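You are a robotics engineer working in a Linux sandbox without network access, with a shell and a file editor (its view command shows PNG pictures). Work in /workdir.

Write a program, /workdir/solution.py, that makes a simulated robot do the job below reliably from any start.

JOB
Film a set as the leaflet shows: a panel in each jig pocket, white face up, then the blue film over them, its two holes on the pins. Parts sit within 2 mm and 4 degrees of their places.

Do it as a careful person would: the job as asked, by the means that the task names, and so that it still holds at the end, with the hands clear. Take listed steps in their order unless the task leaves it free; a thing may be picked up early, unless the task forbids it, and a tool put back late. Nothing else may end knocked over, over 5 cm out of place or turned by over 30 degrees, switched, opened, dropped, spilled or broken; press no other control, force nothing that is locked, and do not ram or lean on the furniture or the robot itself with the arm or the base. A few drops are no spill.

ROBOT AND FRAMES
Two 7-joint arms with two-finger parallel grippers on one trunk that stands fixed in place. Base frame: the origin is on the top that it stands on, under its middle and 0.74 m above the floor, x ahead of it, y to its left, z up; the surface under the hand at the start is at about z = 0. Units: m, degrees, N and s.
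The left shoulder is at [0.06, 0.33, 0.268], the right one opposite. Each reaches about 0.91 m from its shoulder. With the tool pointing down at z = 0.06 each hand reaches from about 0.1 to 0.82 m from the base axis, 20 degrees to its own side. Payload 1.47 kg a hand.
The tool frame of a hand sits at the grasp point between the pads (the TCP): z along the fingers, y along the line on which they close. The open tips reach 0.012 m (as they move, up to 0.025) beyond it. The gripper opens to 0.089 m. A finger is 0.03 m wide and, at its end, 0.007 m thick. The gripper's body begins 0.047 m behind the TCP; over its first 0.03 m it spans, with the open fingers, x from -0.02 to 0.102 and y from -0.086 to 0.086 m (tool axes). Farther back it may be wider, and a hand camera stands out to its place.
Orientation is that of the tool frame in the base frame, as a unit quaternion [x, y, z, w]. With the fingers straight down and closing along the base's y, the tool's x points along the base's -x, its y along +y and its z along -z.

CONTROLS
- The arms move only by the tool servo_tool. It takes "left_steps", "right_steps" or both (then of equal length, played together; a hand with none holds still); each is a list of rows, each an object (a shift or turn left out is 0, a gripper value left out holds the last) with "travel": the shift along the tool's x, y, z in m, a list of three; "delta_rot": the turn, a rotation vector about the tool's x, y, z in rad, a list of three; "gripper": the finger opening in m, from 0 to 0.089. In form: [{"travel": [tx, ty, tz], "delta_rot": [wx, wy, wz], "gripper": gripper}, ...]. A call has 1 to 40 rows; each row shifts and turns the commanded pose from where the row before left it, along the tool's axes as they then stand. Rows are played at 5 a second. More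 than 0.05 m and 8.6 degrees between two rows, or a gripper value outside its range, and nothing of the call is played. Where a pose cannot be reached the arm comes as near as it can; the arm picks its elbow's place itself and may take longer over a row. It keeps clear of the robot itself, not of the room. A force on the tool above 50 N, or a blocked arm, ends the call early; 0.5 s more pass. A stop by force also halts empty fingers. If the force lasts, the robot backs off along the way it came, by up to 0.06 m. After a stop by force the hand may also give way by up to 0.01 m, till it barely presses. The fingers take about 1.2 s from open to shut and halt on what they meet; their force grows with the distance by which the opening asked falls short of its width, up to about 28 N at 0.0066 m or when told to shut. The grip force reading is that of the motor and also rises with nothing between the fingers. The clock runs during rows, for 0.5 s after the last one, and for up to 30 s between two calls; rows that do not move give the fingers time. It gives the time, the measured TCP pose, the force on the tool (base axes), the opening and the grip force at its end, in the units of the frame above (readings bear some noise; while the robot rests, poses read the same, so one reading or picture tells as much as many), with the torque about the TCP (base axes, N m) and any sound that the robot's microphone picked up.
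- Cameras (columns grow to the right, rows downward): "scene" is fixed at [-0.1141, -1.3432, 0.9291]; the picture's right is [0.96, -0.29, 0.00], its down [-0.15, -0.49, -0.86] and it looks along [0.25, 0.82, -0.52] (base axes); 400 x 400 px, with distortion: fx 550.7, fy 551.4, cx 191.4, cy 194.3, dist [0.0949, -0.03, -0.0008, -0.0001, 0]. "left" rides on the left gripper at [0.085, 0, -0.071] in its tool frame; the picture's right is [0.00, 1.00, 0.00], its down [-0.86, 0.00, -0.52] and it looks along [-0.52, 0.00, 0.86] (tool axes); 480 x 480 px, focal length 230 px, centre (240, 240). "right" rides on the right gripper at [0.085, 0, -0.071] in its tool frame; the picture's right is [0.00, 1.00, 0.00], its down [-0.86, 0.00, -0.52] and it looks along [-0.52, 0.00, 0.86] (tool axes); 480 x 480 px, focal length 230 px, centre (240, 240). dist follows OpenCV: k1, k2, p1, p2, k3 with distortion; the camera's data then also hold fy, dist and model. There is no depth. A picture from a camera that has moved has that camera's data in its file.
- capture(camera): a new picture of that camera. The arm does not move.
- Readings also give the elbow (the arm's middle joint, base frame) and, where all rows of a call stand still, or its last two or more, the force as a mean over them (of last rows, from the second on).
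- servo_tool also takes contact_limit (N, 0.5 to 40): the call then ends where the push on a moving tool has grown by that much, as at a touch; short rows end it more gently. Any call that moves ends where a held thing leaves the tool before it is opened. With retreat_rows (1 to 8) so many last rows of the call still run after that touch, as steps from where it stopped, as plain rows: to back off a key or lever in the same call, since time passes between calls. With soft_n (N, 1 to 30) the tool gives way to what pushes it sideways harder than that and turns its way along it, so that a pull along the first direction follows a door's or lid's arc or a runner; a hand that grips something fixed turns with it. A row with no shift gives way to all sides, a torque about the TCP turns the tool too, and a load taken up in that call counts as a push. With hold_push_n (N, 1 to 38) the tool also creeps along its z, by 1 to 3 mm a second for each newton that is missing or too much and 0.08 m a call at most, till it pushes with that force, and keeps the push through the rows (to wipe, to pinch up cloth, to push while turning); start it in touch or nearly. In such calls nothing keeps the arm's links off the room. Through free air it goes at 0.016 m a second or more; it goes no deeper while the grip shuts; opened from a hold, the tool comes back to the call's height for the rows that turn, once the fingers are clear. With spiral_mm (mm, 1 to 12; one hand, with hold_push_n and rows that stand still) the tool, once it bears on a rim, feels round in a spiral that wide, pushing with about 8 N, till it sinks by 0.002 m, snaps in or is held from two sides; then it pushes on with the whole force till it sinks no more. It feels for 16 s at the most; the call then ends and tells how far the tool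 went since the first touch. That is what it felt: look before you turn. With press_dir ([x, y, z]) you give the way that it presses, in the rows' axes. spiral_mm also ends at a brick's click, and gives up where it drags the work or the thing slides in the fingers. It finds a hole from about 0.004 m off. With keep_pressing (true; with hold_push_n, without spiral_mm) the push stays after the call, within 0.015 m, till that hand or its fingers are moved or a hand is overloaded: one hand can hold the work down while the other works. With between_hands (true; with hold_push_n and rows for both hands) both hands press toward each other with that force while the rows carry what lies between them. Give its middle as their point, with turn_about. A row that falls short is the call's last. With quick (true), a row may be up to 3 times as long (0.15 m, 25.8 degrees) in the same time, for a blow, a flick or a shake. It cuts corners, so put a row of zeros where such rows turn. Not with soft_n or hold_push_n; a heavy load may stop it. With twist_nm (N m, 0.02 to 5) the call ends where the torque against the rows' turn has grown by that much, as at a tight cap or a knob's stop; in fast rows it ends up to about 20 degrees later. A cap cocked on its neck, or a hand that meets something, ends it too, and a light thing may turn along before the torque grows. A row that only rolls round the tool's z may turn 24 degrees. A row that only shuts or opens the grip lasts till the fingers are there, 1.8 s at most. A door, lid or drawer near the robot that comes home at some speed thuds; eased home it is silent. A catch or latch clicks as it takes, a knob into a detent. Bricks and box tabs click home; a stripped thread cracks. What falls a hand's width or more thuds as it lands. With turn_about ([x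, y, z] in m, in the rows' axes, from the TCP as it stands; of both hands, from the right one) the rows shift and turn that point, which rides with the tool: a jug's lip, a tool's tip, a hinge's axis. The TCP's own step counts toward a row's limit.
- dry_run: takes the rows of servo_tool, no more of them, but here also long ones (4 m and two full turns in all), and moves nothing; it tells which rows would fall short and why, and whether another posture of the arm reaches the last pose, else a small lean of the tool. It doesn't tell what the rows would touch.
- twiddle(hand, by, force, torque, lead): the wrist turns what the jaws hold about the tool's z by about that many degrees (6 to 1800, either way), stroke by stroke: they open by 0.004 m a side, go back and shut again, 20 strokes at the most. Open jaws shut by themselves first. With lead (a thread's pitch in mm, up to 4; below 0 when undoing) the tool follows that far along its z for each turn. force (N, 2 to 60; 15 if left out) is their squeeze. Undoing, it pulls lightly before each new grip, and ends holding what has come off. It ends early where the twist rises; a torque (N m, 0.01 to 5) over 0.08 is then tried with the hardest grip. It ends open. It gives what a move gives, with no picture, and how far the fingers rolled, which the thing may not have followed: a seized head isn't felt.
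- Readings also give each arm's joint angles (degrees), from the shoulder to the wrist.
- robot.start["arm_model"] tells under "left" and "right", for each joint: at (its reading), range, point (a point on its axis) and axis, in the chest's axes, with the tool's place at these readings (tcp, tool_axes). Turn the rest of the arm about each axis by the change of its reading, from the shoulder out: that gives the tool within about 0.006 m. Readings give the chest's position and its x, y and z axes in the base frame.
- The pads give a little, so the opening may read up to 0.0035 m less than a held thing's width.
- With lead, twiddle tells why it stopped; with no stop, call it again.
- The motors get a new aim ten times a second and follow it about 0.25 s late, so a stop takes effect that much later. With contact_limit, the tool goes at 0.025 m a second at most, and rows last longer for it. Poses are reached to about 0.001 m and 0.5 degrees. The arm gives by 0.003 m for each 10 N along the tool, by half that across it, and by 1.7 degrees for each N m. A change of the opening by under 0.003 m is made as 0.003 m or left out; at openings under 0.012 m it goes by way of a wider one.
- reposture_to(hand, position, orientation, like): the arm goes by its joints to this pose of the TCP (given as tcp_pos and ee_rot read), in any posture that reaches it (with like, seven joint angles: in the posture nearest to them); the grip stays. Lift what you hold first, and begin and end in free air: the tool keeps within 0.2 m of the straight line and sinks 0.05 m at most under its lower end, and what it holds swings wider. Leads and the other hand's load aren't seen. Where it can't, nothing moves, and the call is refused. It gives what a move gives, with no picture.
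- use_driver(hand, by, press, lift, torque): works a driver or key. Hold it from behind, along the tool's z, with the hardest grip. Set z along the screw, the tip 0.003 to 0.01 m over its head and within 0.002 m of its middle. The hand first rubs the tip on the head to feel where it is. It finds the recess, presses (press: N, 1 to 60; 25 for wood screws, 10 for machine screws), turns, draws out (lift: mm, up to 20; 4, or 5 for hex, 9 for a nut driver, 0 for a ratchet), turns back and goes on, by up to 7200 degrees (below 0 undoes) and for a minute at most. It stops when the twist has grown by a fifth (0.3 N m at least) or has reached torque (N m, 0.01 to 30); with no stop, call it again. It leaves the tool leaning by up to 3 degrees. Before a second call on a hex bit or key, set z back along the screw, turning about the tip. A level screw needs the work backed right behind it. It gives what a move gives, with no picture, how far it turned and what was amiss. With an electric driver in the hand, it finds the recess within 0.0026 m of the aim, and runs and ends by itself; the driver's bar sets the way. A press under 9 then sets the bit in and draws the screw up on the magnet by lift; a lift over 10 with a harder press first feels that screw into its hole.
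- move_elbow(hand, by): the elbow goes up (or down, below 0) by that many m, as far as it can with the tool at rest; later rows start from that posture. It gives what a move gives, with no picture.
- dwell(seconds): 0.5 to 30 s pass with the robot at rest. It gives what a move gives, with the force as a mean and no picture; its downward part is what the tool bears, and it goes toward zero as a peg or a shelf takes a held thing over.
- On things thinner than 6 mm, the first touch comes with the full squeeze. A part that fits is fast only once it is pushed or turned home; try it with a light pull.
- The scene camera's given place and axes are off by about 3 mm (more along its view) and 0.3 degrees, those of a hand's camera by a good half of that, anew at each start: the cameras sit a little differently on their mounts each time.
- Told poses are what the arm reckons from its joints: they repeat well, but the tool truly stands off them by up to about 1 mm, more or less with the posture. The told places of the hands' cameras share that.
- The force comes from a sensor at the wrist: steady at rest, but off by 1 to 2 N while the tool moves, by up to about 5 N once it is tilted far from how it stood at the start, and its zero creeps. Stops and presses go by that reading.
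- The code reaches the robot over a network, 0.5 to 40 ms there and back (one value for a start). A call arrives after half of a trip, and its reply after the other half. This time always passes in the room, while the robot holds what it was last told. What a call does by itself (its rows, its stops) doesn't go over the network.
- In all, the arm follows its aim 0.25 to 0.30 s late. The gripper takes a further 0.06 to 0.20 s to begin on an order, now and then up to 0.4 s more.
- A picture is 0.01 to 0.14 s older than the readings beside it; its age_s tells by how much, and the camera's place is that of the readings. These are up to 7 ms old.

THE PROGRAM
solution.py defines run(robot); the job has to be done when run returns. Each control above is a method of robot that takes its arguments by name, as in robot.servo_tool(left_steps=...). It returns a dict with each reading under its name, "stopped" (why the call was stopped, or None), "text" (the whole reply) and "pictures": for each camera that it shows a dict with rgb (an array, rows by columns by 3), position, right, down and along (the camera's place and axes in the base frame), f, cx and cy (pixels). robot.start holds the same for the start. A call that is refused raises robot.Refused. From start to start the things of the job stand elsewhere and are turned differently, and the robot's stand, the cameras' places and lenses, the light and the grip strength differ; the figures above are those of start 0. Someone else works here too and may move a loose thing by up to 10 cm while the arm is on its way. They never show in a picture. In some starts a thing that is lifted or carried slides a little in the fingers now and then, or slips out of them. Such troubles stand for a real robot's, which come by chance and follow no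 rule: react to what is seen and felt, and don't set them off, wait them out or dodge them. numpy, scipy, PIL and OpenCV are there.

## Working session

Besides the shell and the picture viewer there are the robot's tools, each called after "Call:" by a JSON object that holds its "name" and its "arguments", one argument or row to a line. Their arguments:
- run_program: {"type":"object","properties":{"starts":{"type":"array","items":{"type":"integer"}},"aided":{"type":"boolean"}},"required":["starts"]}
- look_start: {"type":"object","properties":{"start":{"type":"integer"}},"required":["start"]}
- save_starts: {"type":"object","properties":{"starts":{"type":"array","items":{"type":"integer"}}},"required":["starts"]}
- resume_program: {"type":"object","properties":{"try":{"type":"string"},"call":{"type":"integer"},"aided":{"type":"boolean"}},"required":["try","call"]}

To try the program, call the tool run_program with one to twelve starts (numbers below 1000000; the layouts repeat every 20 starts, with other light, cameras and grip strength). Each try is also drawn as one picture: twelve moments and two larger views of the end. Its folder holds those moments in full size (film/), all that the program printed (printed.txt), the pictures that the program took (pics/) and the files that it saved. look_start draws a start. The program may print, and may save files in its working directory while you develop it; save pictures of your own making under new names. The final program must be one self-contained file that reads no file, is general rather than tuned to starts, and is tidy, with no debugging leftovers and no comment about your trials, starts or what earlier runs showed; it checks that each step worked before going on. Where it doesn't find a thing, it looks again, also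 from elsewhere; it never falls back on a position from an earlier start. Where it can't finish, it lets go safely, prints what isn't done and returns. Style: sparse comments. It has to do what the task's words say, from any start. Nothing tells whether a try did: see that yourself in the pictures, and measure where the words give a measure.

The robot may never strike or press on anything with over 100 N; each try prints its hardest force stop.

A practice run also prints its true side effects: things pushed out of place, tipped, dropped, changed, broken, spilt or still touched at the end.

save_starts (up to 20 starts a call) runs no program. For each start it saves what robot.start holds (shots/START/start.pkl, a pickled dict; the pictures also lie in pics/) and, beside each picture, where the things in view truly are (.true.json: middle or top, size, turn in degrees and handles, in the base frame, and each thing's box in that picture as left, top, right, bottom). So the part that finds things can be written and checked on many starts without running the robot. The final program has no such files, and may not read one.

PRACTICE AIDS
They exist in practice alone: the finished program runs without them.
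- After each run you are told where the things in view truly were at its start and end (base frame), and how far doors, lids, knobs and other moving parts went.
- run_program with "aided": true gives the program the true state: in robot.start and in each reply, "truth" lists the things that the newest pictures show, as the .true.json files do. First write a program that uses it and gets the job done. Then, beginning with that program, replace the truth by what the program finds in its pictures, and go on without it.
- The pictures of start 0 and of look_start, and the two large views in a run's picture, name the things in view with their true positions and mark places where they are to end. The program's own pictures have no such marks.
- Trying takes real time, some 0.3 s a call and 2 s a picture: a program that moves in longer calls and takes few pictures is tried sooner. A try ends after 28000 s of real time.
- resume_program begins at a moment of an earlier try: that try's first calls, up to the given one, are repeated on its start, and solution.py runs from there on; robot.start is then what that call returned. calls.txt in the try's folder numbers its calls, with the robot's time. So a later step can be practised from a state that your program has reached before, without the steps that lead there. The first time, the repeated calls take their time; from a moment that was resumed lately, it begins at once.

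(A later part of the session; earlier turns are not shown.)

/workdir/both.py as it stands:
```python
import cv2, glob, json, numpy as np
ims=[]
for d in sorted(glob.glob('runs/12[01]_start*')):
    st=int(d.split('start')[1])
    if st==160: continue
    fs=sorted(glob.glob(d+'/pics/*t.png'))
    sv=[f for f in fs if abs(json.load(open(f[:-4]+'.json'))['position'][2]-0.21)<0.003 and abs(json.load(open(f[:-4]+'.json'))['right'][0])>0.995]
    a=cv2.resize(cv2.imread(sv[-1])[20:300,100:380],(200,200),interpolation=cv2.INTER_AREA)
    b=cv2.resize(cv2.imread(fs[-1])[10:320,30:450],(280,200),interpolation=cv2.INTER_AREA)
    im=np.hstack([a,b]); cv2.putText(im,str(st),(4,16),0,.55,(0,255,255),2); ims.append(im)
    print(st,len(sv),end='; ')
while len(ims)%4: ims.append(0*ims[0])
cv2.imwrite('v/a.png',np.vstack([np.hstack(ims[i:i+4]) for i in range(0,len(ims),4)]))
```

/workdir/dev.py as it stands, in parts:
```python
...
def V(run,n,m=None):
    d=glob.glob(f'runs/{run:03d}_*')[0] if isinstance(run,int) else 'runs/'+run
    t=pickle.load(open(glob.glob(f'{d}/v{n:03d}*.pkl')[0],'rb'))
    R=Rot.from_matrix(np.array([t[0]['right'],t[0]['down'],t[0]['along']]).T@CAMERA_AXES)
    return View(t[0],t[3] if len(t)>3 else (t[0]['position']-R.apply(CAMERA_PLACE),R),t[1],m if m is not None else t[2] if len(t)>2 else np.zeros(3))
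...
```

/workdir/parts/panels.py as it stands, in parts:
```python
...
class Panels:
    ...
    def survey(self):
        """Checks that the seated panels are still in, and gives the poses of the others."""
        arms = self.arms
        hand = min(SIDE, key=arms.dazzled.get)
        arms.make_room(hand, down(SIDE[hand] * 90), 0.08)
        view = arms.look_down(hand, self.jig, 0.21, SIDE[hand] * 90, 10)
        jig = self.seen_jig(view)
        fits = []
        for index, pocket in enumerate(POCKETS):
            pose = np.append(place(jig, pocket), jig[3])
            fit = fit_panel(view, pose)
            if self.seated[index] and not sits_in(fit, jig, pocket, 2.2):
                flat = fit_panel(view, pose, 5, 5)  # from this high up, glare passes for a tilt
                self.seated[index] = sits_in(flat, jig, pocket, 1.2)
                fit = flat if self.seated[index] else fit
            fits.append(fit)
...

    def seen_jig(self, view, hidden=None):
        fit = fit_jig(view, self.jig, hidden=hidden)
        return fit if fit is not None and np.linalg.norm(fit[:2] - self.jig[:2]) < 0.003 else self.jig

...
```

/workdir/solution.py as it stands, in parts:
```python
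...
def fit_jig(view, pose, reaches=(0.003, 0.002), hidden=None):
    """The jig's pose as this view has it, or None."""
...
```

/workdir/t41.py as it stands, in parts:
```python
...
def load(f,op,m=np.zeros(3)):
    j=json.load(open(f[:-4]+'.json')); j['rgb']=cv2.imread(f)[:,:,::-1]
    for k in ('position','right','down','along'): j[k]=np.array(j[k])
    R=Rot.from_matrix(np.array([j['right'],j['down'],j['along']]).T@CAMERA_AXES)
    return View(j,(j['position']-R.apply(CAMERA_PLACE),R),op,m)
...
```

```bash
cd /workdir && python - <<'EOF'
p='parts/panels.py'
s=open(p).read()
for a,b in [('''    def seen_jig(self, view, hidden=None):
        fit = fit_jig(view, self.jig, hidden=hidden)
        return fit if fit is not None and np.linalg.norm(fit[:2] - self.jig[:2]) < 0.003 else self.jig''',
'''    def seen_jig(self, view, hidden=None, reaches=(0.003, 0.002)):
        fit = fit_jig(view, self.jig, reaches, hidden)
        return fit if fit is not None and np.linalg.norm(fit[:2] - self.jig[:2]) < reaches[0] else self.jig'''),
('''        jig = self.seen_jig(view)
        fits = []''','''        jig = self.seen_jig(view, reaches=(0.006, 0.003, 0.002))
        fits = []''')]:
    assert s.count(a)==1
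    s=s.replace(a,b)
open(p,'w').write(s)
EOF
cat > t42.py <<'EOF'
from t33 import *
n=0; worst=0; none=[0,0]
for d in sorted(glob.glob('runs/*_start*')):
    if int(d[5:8])<60 or not os.path.exists(d+'/state.pkl'): continue
    jig=pickle.load(open(d+'/state.pkl','rb'))[1]
    for f in glob.glob(d+'/v*survey.pkl'):
        v=V(d[5:],int(f.split('/v')[1][:3]))
        if abs(v.pos[2]-0.21)>0.01: continue
        a,b=fit_jig(v,jig),fit_jig(v,jig,(0.006,0.003,0.002)); n+=1
        none[0]+=a is None; none[1]+=b is None
        if a is not None and b is not None: worst=max(worst,np.linalg.norm((a-b)[:2])*1000)
print(n,'views; no fit old/new',none,'largest change mm',round(worst,2))
EOF
python t42.py; python clean.py && cp solution.py final_g.py
```

```text
227 views; no fit old/new [0, 0] largest change mm 0.02
unused {'_', 'run', '__init__'}
1378 lines; []
leftovers []
```

Call:
{"name": "run_program", "arguments": {
  "starts": [180,181,182,183,184,185,186,187,188,189]
}}

```text
start 180: the program ran to its end; ended at 307 s after 208 calls; force stops 0; side effects: none; picture: runs/122_start180/film.png
truly, at the start (base frame, m): framed light panel middle [0.409, 0.145, 0.014], turned -87.0 degrees; framed light panel middle [0.417, 0.051, 0.014], turned -95.0 degrees; framed light panel middle [0.345, 0.151, 0.014], turned -95.0 degrees; framed light panel middle [0.358, 0.05, 0.014], turned -92.0 degrees; framed light panel middle [0.276, 0.148, 0.014], turned -92.0 degrees; framed light panel middle [0.287, 0.05, 0.014], turned -88.0 degrees; blue tabbed film middle [0.259, -0.183, 0.022], turned -69.0 degrees; filming leaflet middle [0.603, -0.077, 0.133], turned -88.0 degrees
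truly, at the end (base frame, m): framed light panel middle [0.409, 0.145, 0.014], turned -87.0 degrees; framed light panel middle [0.417, 0.051, 0.014], turned -95.0 degrees; framed light panel middle [0.345, 0.151, 0.014], turned -95.0 degrees; framed light panel middle [0.358, 0.05, 0.014], turned -92.0 degrees; framed light panel middle [0.276, 0.148, 0.014], turned -92.0 degrees; framed light panel middle [0.287, 0.05, 0.014], turned -88.0 degrees; blue tabbed film middle [0.259, -0.18, 0.023], turned -69.0 degrees
Not done: the panels are not all seated and the film is not on the pins (the film could not be laid out beside the jig).

start 181: the program ran to its end; ended at 391 s after 323 calls; force stops 0; side effects: none; picture: runs/122_start181/film.png
truly, at the start (base frame, m): framed light panel middle [0.424, 0.295, 0.014], turned -95.0 degrees; framed light panel middle [0.417, 0.199, 0.014], turned -90.0 degrees; framed light panel middle [0.349, 0.302, 0.014], turned -92.0 degrees; framed light panel middle [0.351, 0.198, 0.014], turned -93.0 degrees; framed light panel middle [0.285, 0.297, 0.014], turned -86.0 degrees; framed light panel middle [0.282, 0.197, 0.014], turned -90.0 degrees; blue tabbed film middle [0.216, -0.538, 0.013], turned 99.0 degrees; filming leaflet middle [0.592, -0.114, 0.133], turned -97.0 degrees
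truly, at the end (base frame, m): blue tabbed film middle [0.351, -0.02, 0.028], turned -90.0 degrees
Done: six panels are seated and the film lies on both pins.

start 182: the program ran to its end; ended at 477 s after 412 calls; force stops 0; side effects: none; picture: runs/122_start182/film.png
truly, at the start (base frame, m): framed light panel middle [0.419, 0.251, 0.014], turned -90.0 degrees; framed light panel middle [0.417, 0.155, 0.014], turned -80.0 degrees; framed light panel middle [0.349, 0.252, 0.014], turned -92.0 degrees; framed light panel middle [0.346, 0.157, 0.014], turned -94.0 degrees; framed light panel middle [0.283, 0.252, 0.014], turned -88.0 degrees; framed light panel middle [0.286, 0.153, 0.014], turned -92.0 degrees; blue tabbed film middle [0.618, -0.46, 0.013], turned -6.0 degrees; filming leaflet middle [0.625, -0.053, 0.133], turned -89.0 degrees
truly, at the end (base frame, m): blue tabbed film middle [0.35, -0.07, 0.028], turned -90.0 degrees
Done: six panels are seated and the film lies on both pins.

start 183: the program ran to its end; ended at 385 s after 335 calls; force stops 0; side effects: none; picture: runs/122_start183/film.png
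truly, at the start (base frame, m): framed light panel middle [0.419, 0.151, 0.014], turned -90.0 degrees; framed light panel middle [0.419, 0.049, 0.014], turned -90.0 degrees; framed light panel middle [0.344, 0.147, 0.014], turned -91.0 degrees; framed light panel middle [0.35, 0.046, 0.014], turned -91.0 degrees; framed light panel middle [0.283, 0.152, 0.014], turned -88.0 degrees; framed light panel middle [0.278, 0.057, 0.014], turned -95.0 degrees; blue tabbed film middle [0.153, -0.578, 0.013], turned 125.0 degrees; filming leaflet middle [0.61, -0.172, 0.133], turned -91.0 degrees
truly, at the end (base frame, m): blue tabbed film middle [0.35, -0.17, 0.028], turned -90.0 degrees
Done: six panels are seated and the film lies on both pins.

start 184: the program ran to its end; ended at 346 s after 308 calls; force stops 0; side effects: none; picture: runs/122_start184/film.png
truly, at the start (base frame, m): framed light panel middle [0.425, 0.45, 0.014], turned -96.0 degrees; framed light panel middle [0.411, 0.349, 0.014], turned -98.0 degrees; framed light panel middle [0.346, 0.447, 0.014], turned -84.0 degrees; framed light panel middle [0.35, 0.346, 0.014], turned -91.0 degrees; framed light panel middle [0.283, 0.452, 0.014], turned -88.0 degrees; framed light panel middle [0.271, 0.354, 0.014], turned -90.0 degrees; blue tabbed film middle [0.194, -0.142, 0.015], turned -103.0 degrees; filming leaflet middle [0.576, 0.062, 0.133], turned -90.0 degrees
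truly, at the end (base frame, m): blue tabbed film middle [0.35, 0.131, 0.028], turned -90.0 degrees
Done: six panels are seated and the film lies on both pins.

start 185: the program ran to its end; ended at 385 s after 312 calls; force stops 0; side effects: none; picture: runs/122_start185/film.png
truly, at the start (base frame, m): framed light panel middle [0.408, 0.147, 0.014], turned -89.0 degrees; framed light panel middle [0.409, 0.052, 0.014], turned -92.0 degrees; framed light panel middle [0.349, 0.152, 0.014], turned -92.0 degrees; framed light panel middle [0.35, 0.046, 0.014], turned -91.0 degrees; framed light panel middle [0.283, 0.152, 0.014], turned -88.0 degrees; framed light panel middle [0.284, 0.055, 0.014], turned -86.0 degrees; blue tabbed film middle [0.171, -0.493, 0.017], turned -10.0 degrees; filming leaflet middle [0.582, -0.263, 0.133], turned -92.0 degrees
truly, at the end (base frame, m): blue tabbed film middle [0.35, -0.171, 0.028], turned -90.0 degrees
Done: six panels are seated and the film lies on both pins.

start 186: the program ran to its end; ended at 451 s after 356 calls; force stops 0; side effects: none; picture: runs/122_start186/film.png
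truly, at the start (base frame, m): framed light panel middle [0.411, 0.292, 0.014], turned -91.0 degrees; framed light panel middle [0.417, 0.199, 0.014], turned -90.0 degrees; framed light panel middle [0.347, 0.299, 0.014], turned -87.0 degrees; framed light panel middle [0.357, 0.197, 0.014], turned -92.0 degrees; framed light panel middle [0.274, 0.298, 0.014], turned -91.0 degrees; framed light panel middle [0.282, 0.197, 0.014], turned -90.0 degrees; blue tabbed film middle [0.522, -0.535, 0.013], turned -73.0 degrees; filming leaflet middle [0.584, -0.137, 0.133], turned -89.0 degrees
truly, at the end (base frame, m): blue tabbed film middle [0.351, -0.02, 0.029], turned -90.0 degrees
Done: six panels are seated and the film lies on both pins.

start 187: the program ran to its end; ended at 359 s after 298 calls; force stops 0; side effects: none; picture: runs/122_start187/film.png
truly, at the start (base frame, m): framed light panel middle [0.423, 0.449, 0.014], turned -89.0 degrees; framed light panel middle [0.414, 0.356, 0.014], turned -87.0 degrees; framed light panel middle [0.349, 0.452, 0.014], turned -92.0 degrees; framed light panel middle [0.35, 0.346, 0.014], turned -91.0 degrees; framed light panel middle [0.283, 0.452, 0.014], turned -88.0 degrees; framed light panel middle [0.279, 0.351, 0.014], turned -93.0 degrees; blue tabbed film middle [0.595, -0.35, 0.013], turned 155.0 degrees; filming leaflet middle [0.616, 0.171, 0.133], turned -92.0 degrees
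truly, at the end (base frame, m): blue tabbed film middle [0.35, 0.13, 0.029], turned -90.0 degrees
Done: six panels are seated and the film lies on both pins.

start 188: the program ran to its end; ended at 472 s after 392 calls; force stops 0; side effects: none; picture: runs/122_start188/film.png
truly, at the start (base frame, m): framed light panel middle [0.369, 0.101, 0.014], turned -90.0 degrees; framed light panel middle [0.367, -0.001, 0.014], turned -90.0 degrees; framed light panel middle [0.299, 0.102, 0.014], turned -92.0 degrees; framed light panel middle [0.3, -0.004, 0.014], turned -91.0 degrees; framed light panel middle [0.236, 0.096, 0.014], turned -89.0 degrees; framed light panel middle [0.232, -0.003, 0.014], turned -90.0 degrees; blue tabbed film middle [0.022, -0.554, 0.013], turned 149.0 degrees; filming leaflet middle [0.521, -0.139, 0.133], turned -90.0 degrees
truly, at the end (base frame, m): blue tabbed film middle [0.301, -0.22, 0.028], turned -90.0 degrees
Done: six panels are seated and the film lies on both pins.

start 189: the program ran to its end; ended at 495 s after 422 calls; force stops 0; side effects: none; picture: runs/122_start189/film.png
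truly, at the start (base frame, m): framed light panel middle [0.359, 0.245, 0.014], turned -92.0 degrees; framed light panel middle [0.367, 0.149, 0.014], turned -90.0 degrees; framed light panel middle [0.299, 0.252, 0.014], turned -92.0 degrees; framed light panel middle [0.296, 0.153, 0.014], turned -87.0 degrees; framed light panel middle [0.228, 0.252, 0.014], turned -92.0 degrees; framed light panel middle [0.232, 0.147, 0.014], turned -90.0 degrees; blue tabbed film middle [0.554, -0.449, 0.013], turned -154.0 degrees; filming leaflet middle [0.575, -0.023, 0.133], turned -92.0 degrees
truly, at the end (base frame, m): blue tabbed film middle [0.3, -0.071, 0.029], turned -90.0 degrees
Done: six panels are seated and the film lies on both pins.
```

Call:
{"name": "run_program", "arguments": {
  "starts": [190,191,192,193,194,195,196,197,198,199]
}}

```text
start 190: the program ran to its end; ended at 388 s after 308 calls; force stops 0; side effects: none; picture: runs/123_start190/film.png
truly, at the start (base frame, m): framed light panel middle [0.369, 0.201, 0.014], turned -90.0 degrees; framed light panel middle [0.364, 0.105, 0.014], turned -83.0 degrees; framed light panel middle [0.292, 0.2, 0.014], turned -90.0 degrees; framed light panel middle [0.305, 0.102, 0.014], turned -86.0 degrees; framed light panel middle [0.228, 0.203, 0.014], turned -89.0 degrees; framed light panel middle [0.246, 0.106, 0.014], turned -92.0 degrees; blue tabbed film middle [0.03, -0.561, 0.013], turned -135.0 degrees; filming leaflet middle [0.533, -0.071, 0.133], turned -95.0 degrees
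truly, at the end (base frame, m): blue tabbed film middle [0.301, -0.121, 0.028], turned -90.0 degrees
Done: six panels are seated and the film lies on both pins.

start 191: the program ran to its end; ended at 411 s after 354 calls; force stops 0; side effects: none; picture: runs/123_start191/film.png
truly, at the start (base frame, m): framed light panel middle [0.419, 0.351, 0.014], turned -90.0 degrees; framed light panel middle [0.415, 0.253, 0.014], turned -94.0 degrees; framed light panel middle [0.349, 0.352, 0.014], turned -92.0 degrees; framed light panel middle [0.35, 0.246, 0.014], turned -91.0 degrees; framed light panel middle [0.277, 0.343, 0.014], turned -84.0 degrees; framed light panel middle [0.282, 0.247, 0.014], turned -90.0 degrees; blue tabbed film middle [0.56, -0.441, 0.013], turned -44.0 degrees; filming leaflet middle [0.573, 0.04, 0.133], turned -91.0 degrees
truly, at the end (base frame, m): blue tabbed film middle [0.35, 0.03, 0.029], turned -90.0 degrees
Done: six panels are seated and the film lies on both pins.

start 192: the program ran to its end; ended at 373 s after 312 calls; force stops 0; side effects: none; picture: runs/123_start192/film.png
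truly, at the start (base frame, m): framed light panel middle [0.419, 0.151, 0.014], turned -90.0 degrees; framed light panel middle [0.425, 0.051, 0.014], turned -85.0 degrees; framed light panel middle [0.359, 0.145, 0.014], turned -88.0 degrees; framed light panel middle [0.343, 0.047, 0.014], turned -91.0 degrees; framed light panel middle [0.295, 0.147, 0.014], turned -92.0 degrees; framed light panel middle [0.282, 0.047, 0.014], turned -90.0 degrees; blue tabbed film middle [0.166, -0.55, 0.013], turned -71.0 degrees; filming leaflet middle [0.586, -0.151, 0.133], turned -95.0 degrees
truly, at the end (base frame, m): blue tabbed film middle [0.35, -0.17, 0.028], turned -90.0 degrees
Done: six panels are seated and the film lies on both pins.

start 193: the program ran to its end; ended at 373 s after 348 calls; force stops 0; side effects: none; picture: runs/123_start193/film.png
truly, at the start (base frame, m): framed light panel middle [0.418, 0.351, 0.014], turned -90.0 degrees; framed light panel middle [0.429, 0.25, 0.014], turned -91.0 degrees; framed light panel middle [0.349, 0.353, 0.014], turned -92.0 degrees; framed light panel middle [0.348, 0.253, 0.014], turned -92.0 degrees; framed light panel middle [0.283, 0.352, 0.014], turned -88.0 degrees; framed light panel middle [0.278, 0.255, 0.014], turned -97.0 degrees; blue tabbed film middle [0.222, -0.357, 0.015], turned 95.0 degrees; filming leaflet middle [0.574, 0.012, 0.133], turned -89.0 degrees
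truly, at the end (base frame, m): blue tabbed film middle [0.351, 0.03, 0.028], turned -90.0 degrees
Done: six panels are seated and the film lies on both pins.

start 194: the program ran to its end; ended at 396 s after 310 calls; force stops 0; side effects: none; picture: runs/123_start194/film.png
truly, at the start (base frame, m): framed light panel middle [0.319, 0.295, 0.014], turned -86.0 degrees; framed light panel middle [0.317, 0.199, 0.014], turned -90.0 degrees; framed light panel middle [0.253, 0.297, 0.014], turned -91.0 degrees; framed light panel middle [0.255, 0.199, 0.014], turned -86.0 degrees; framed light panel middle [0.19, 0.298, 0.014], turned -90.0 degrees; framed light panel middle [0.185, 0.196, 0.014], turned -91.0 degrees; blue tabbed film middle [0.409, -0.361, 0.016], turned -7.0 degrees; filming leaflet middle [0.487, 0.015, 0.133], turned -91.0 degrees
truly, at the end (base frame, m): blue tabbed film middle [0.25, -0.02, 0.028], turned -90.0 degrees
Done: six panels are seated and the film lies on both pins.

start 195: the program ran to its end; ended at 461 s after 380 calls; force stops 0; side effects: none; picture: runs/123_start195/film.png
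truly, at the start (base frame, m): framed light panel middle [0.419, 0.251, 0.014], turned -90.0 degrees; framed light panel middle [0.415, 0.155, 0.014], turned -88.0 degrees; framed light panel middle [0.349, 0.252, 0.014], turned -92.0 degrees; framed light panel middle [0.349, 0.152, 0.014], turned -95.0 degrees; framed light panel middle [0.283, 0.252, 0.014], turned -88.0 degrees; framed light panel middle [0.288, 0.148, 0.014], turned -90.0 degrees; blue tabbed film middle [0.465, -0.599, 0.013], turned -2.0 degrees; filming leaflet middle [0.595, -0.096, 0.133], turned -89.0 degrees
truly, at the end (base frame, m): blue tabbed film middle [0.35, -0.071, 0.028], turned -90.0 degrees
Done: six panels are seated and the film lies on both pins.

start 196: the program ran to its end; ended at 485 s after 388 calls; force stops 0; side effects: none; picture: runs/123_start196/film.png
truly, at the start (base frame, m): framed light panel middle [0.428, 0.351, 0.014], turned -88.0 degrees; framed light panel middle [0.417, 0.249, 0.014], turned -90.0 degrees; framed light panel middle [0.361, 0.348, 0.014], turned -99.0 degrees; framed light panel middle [0.35, 0.246, 0.014], turned -91.0 degrees; framed light panel middle [0.276, 0.349, 0.014], turned -81.0 degrees; framed light panel middle [0.293, 0.248, 0.014], turned -85.0 degrees; blue tabbed film middle [0.436, -0.498, 0.013], turned -160.0 degrees; filming leaflet middle [0.606, -0.019, 0.133], turned -88.0 degrees
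truly, at the end (base frame, m): blue tabbed film middle [0.35, 0.031, 0.028], turned -90.0 degrees
Done: six panels are seated and the film lies on both pins.

start 197: the program ran to its end; ended at 408 s after 331 calls; force stops 0; side effects: none; picture: runs/123_start197/film.png
truly, at the start (base frame, m): framed light panel middle [0.36, 0.196, 0.014], turned -85.0 degrees; framed light panel middle [0.373, 0.1, 0.014], turned -87.0 degrees; framed light panel middle [0.299, 0.202, 0.014], turned -92.0 degrees; framed light panel middle [0.3, 0.096, 0.014], turned -91.0 degrees; framed light panel middle [0.239, 0.198, 0.014], turned -92.0 degrees; framed light panel middle [0.233, 0.101, 0.014], turned -90.0 degrees; blue tabbed film middle [0.021, -0.545, 0.013], turned 133.0 degrees; filming leaflet middle [0.551, -0.078, 0.133], turned -85.0 degrees
truly, at the end (base frame, m): blue tabbed film middle [0.301, -0.121, 0.028], turned -90.0 degrees
Done: six panels are seated and the film lies on both pins.

start 198: the program ran to its end; ended at 375 s after 318 calls; force stops 0; side effects: none; picture: runs/123_start198/film.png
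truly, at the start (base frame, m): framed light panel middle [0.414, 0.145, 0.014], turned -87.0 degrees; framed light panel middle [0.429, 0.047, 0.014], turned -92.0 degrees; framed light panel middle [0.349, 0.153, 0.014], turned -92.0 degrees; framed light panel middle [0.35, 0.046, 0.014], turned -91.0 degrees; framed light panel middle [0.293, 0.153, 0.014], turned -90.0 degrees; framed light panel middle [0.289, 0.047, 0.014], turned -88.0 degrees; blue tabbed film middle [0.145, -0.473, 0.016], turned 2.0 degrees; filming leaflet middle [0.581, -0.099, 0.133], turned -88.0 degrees
truly, at the end (base frame, m): blue tabbed film middle [0.351, -0.17, 0.028], turned -90.0 degrees
Done: six panels are seated and the film lies on both pins.

start 199: the program ran to its end; ended at 429 s after 349 calls; force stops 0; side effects: none; picture: runs/123_start199/film.png
truly, at the start (base frame, m): framed light panel middle [0.328, 0.243, 0.014], turned -88.0 degrees; framed light panel middle [0.317, 0.149, 0.014], turned -90.0 degrees; framed light panel middle [0.249, 0.252, 0.014], turned -92.0 degrees; framed light panel middle [0.261, 0.154, 0.014], turned -93.0 degrees; framed light panel middle [0.186, 0.246, 0.014], turned -93.0 degrees; framed light panel middle [0.176, 0.148, 0.014], turned -82.0 degrees; blue tabbed film middle [-0.013, -0.539, 0.013], turned -34.0 degrees; filming leaflet middle [0.488, -0.019, 0.133], turned -86.0 degrees
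truly, at the end (base frame, m): blue tabbed film middle [0.251, -0.07, 0.029], turned -90.0 degrees
Done: six panels are seated and the film lies on both pins.
```

```bash
cd /workdir && sed -i 's/12\[01\]_start/12[23]_start/; s/st==160/st==180/; s/    print(st,len(sv),end=.; .)//' both.py && python both.py && cat > retries.py <<'EOF'
import cv2, glob, json, numpy as np
for d in sorted(glob.glob('runs/12[23]_start*')):
    s=''
    for f in sorted(glob.glob(d+'/pics/*t.png')):
        j=json.load(open(f[:-4]+'.json')); z=j['position'][2]; a=j['along'][2]
        if int(f.split('/')[-1][:3])<12: continue
        s+='S' if abs(z-0.21)<0.003 and abs(j['right'][0])>0.995 else 't' if abs(z-0.39)<0.003 else 'F' if abs(z-0.42)<0.003 else ''
    print(d[-3:],s,end=' | ')
EOF
python retries.py; echo; cmp solution.py final_g.py && cmp solution.py runs/123_start199/solution.py && echo "solution.py is the tested file"
```

```text
180 FFFFFFFFFFFFF | 181 FFStSF | 182 FFStSFFS | 183 FStSFFS | 184 FFFFStSF | 185 FStSFFS | 186 FFStStStStSSF | 187 FFStSF | 188 FFStSFFFFS | 189 FFFFStStStSF | 190 FFStSFFS | 191 FFStSSF | 192 FStSFFS | 193 FFStSF | 194 FFStStSF | 195 FFStSFFS | 196 FFStStSFFS | 197 FFStSFFS | 198 FFStSFFS | 199 FFStSFFFS | 
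solution.py is the tested file
```

View /workdir/v/a.png

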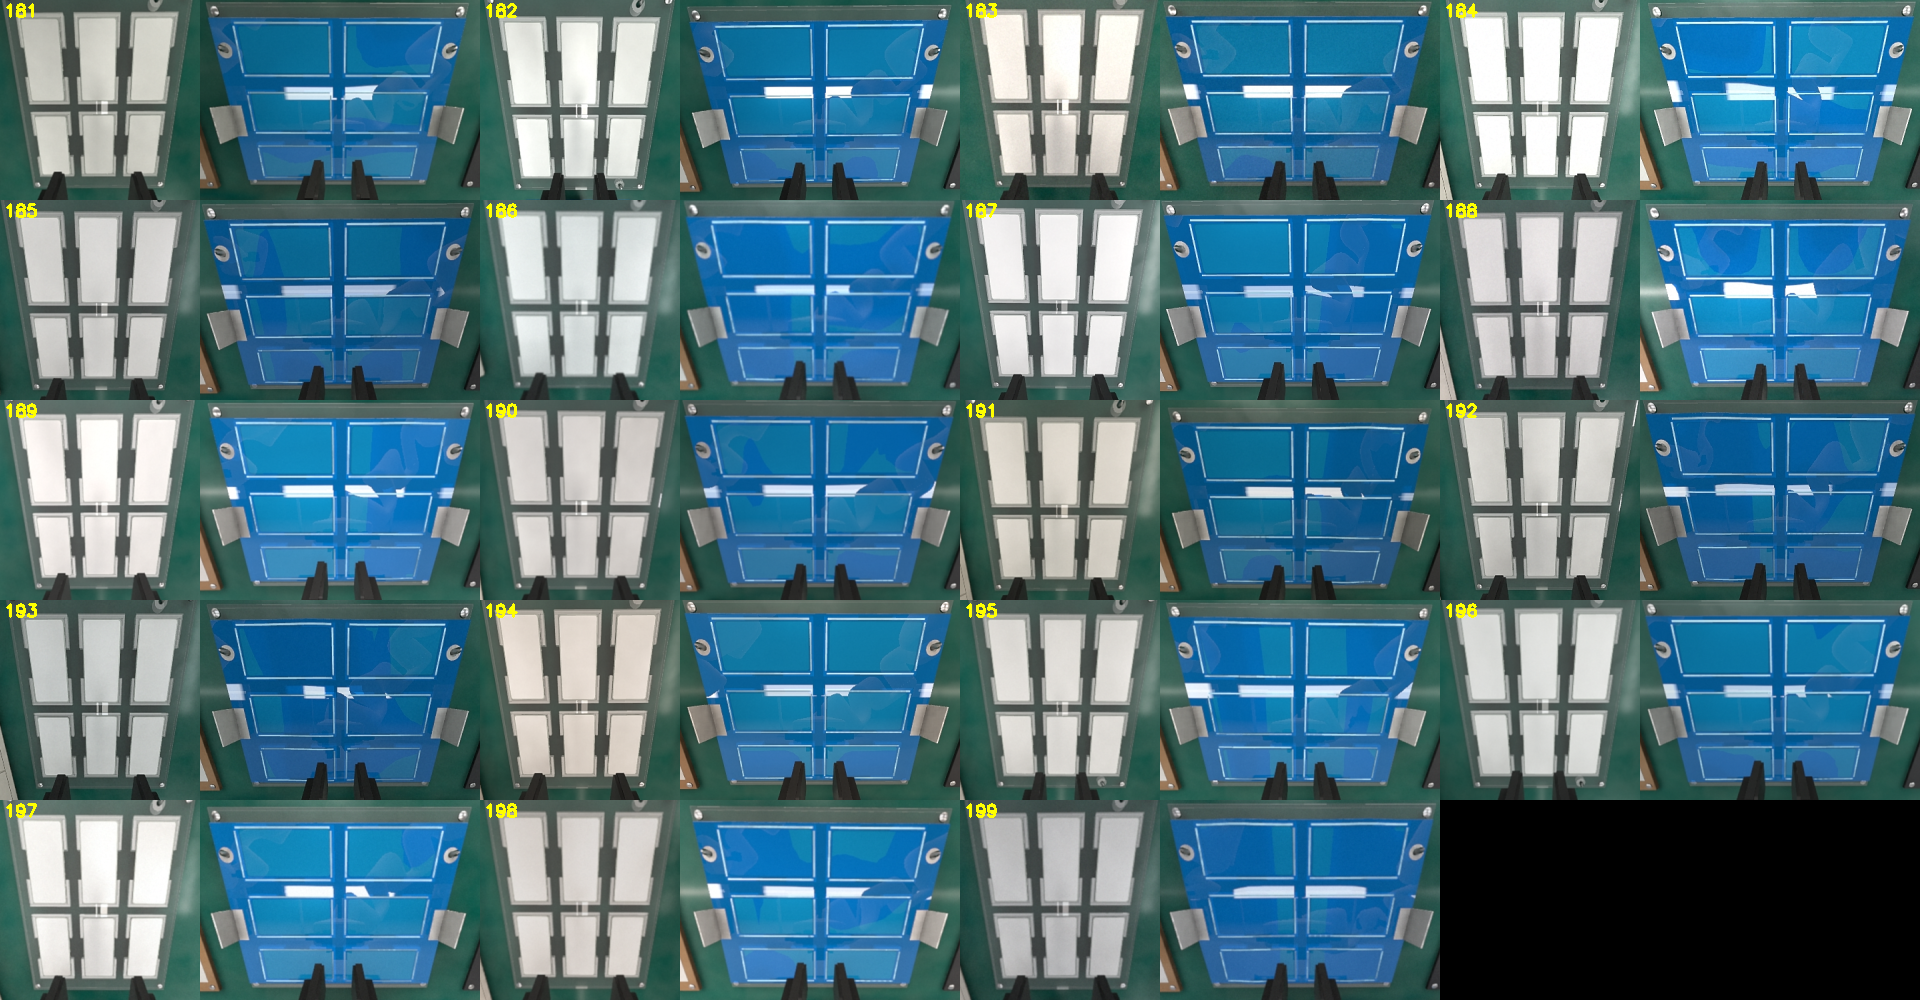

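```bash
cd /workdir && python - <<'EOF'
import cv2, glob, json, numpy as np
rows=[]
for group in ((186,),(189,191),(194,196),(188,199)):
    ims=[]
    for st in group:
        d=glob.glob(f'runs/12[23]_start{st}')[0]; got=[]
        for f in sorted(glob.glob(d+'/pics/*t.png')):
            j=json.load(open(f[:-4]+'.json')); z=j['position'][2]; n=int(f.split('/')[-1][:3])
            want=(abs(z-0.42)<0.003 and n>100) if st in (188,199) else (abs(z-0.21)<0.003 and abs(j['right'][0])>0.995) or abs(z-0.39)<0.003
            if n>12 and want:
                im=cv2.resize(cv2.imread(f)[0:330,75:405],(190,190),interpolation=cv2.INTER_AREA); cv2.putText(im,f'{st}/{n}',(3,14),0,.5,(0,255,255),2); got.append(im)
        ims+=got if st in (188,199) else got[1:-1]
    rows.append(np.hstack((ims+[0*ims[0]]*8)[:8]))
cv2.imwrite('v/a.png',np.vstack(rows))
EOF
```

```text
(no output)
```

View /workdir/v/a.png

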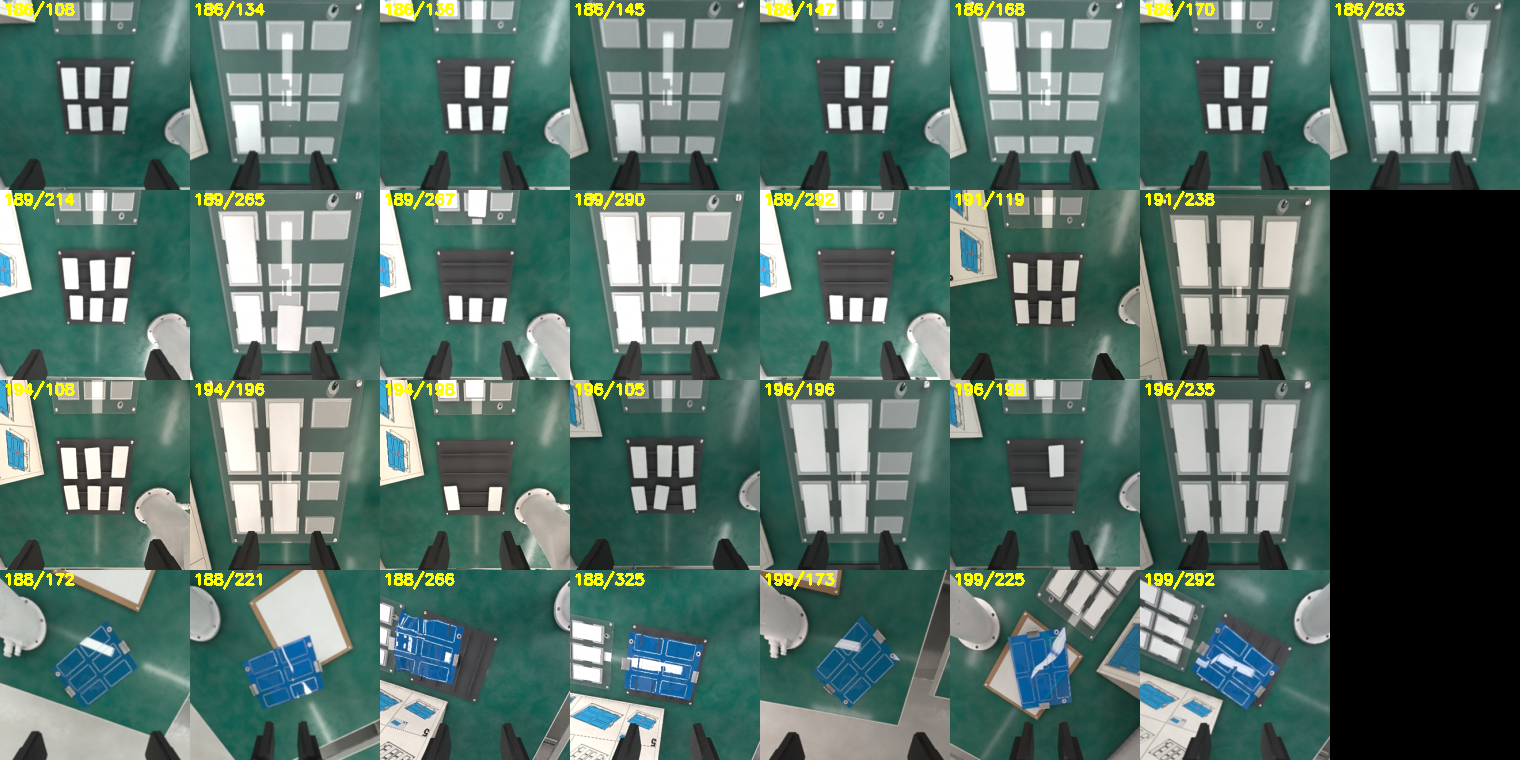

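```bash
cd /workdir && cmp solution.py final_g.py && echo same && python3 -c "import ast;ast.parse(open('solution.py').read());print('parses')" && wc -l solution.py && grep -nE "open\(|imwrite|imread|pickle|truth|np\.load|np\.save" solution.py; grep -c "#" solution.py
```

```text
same
parses
1377 solution.py
24
```

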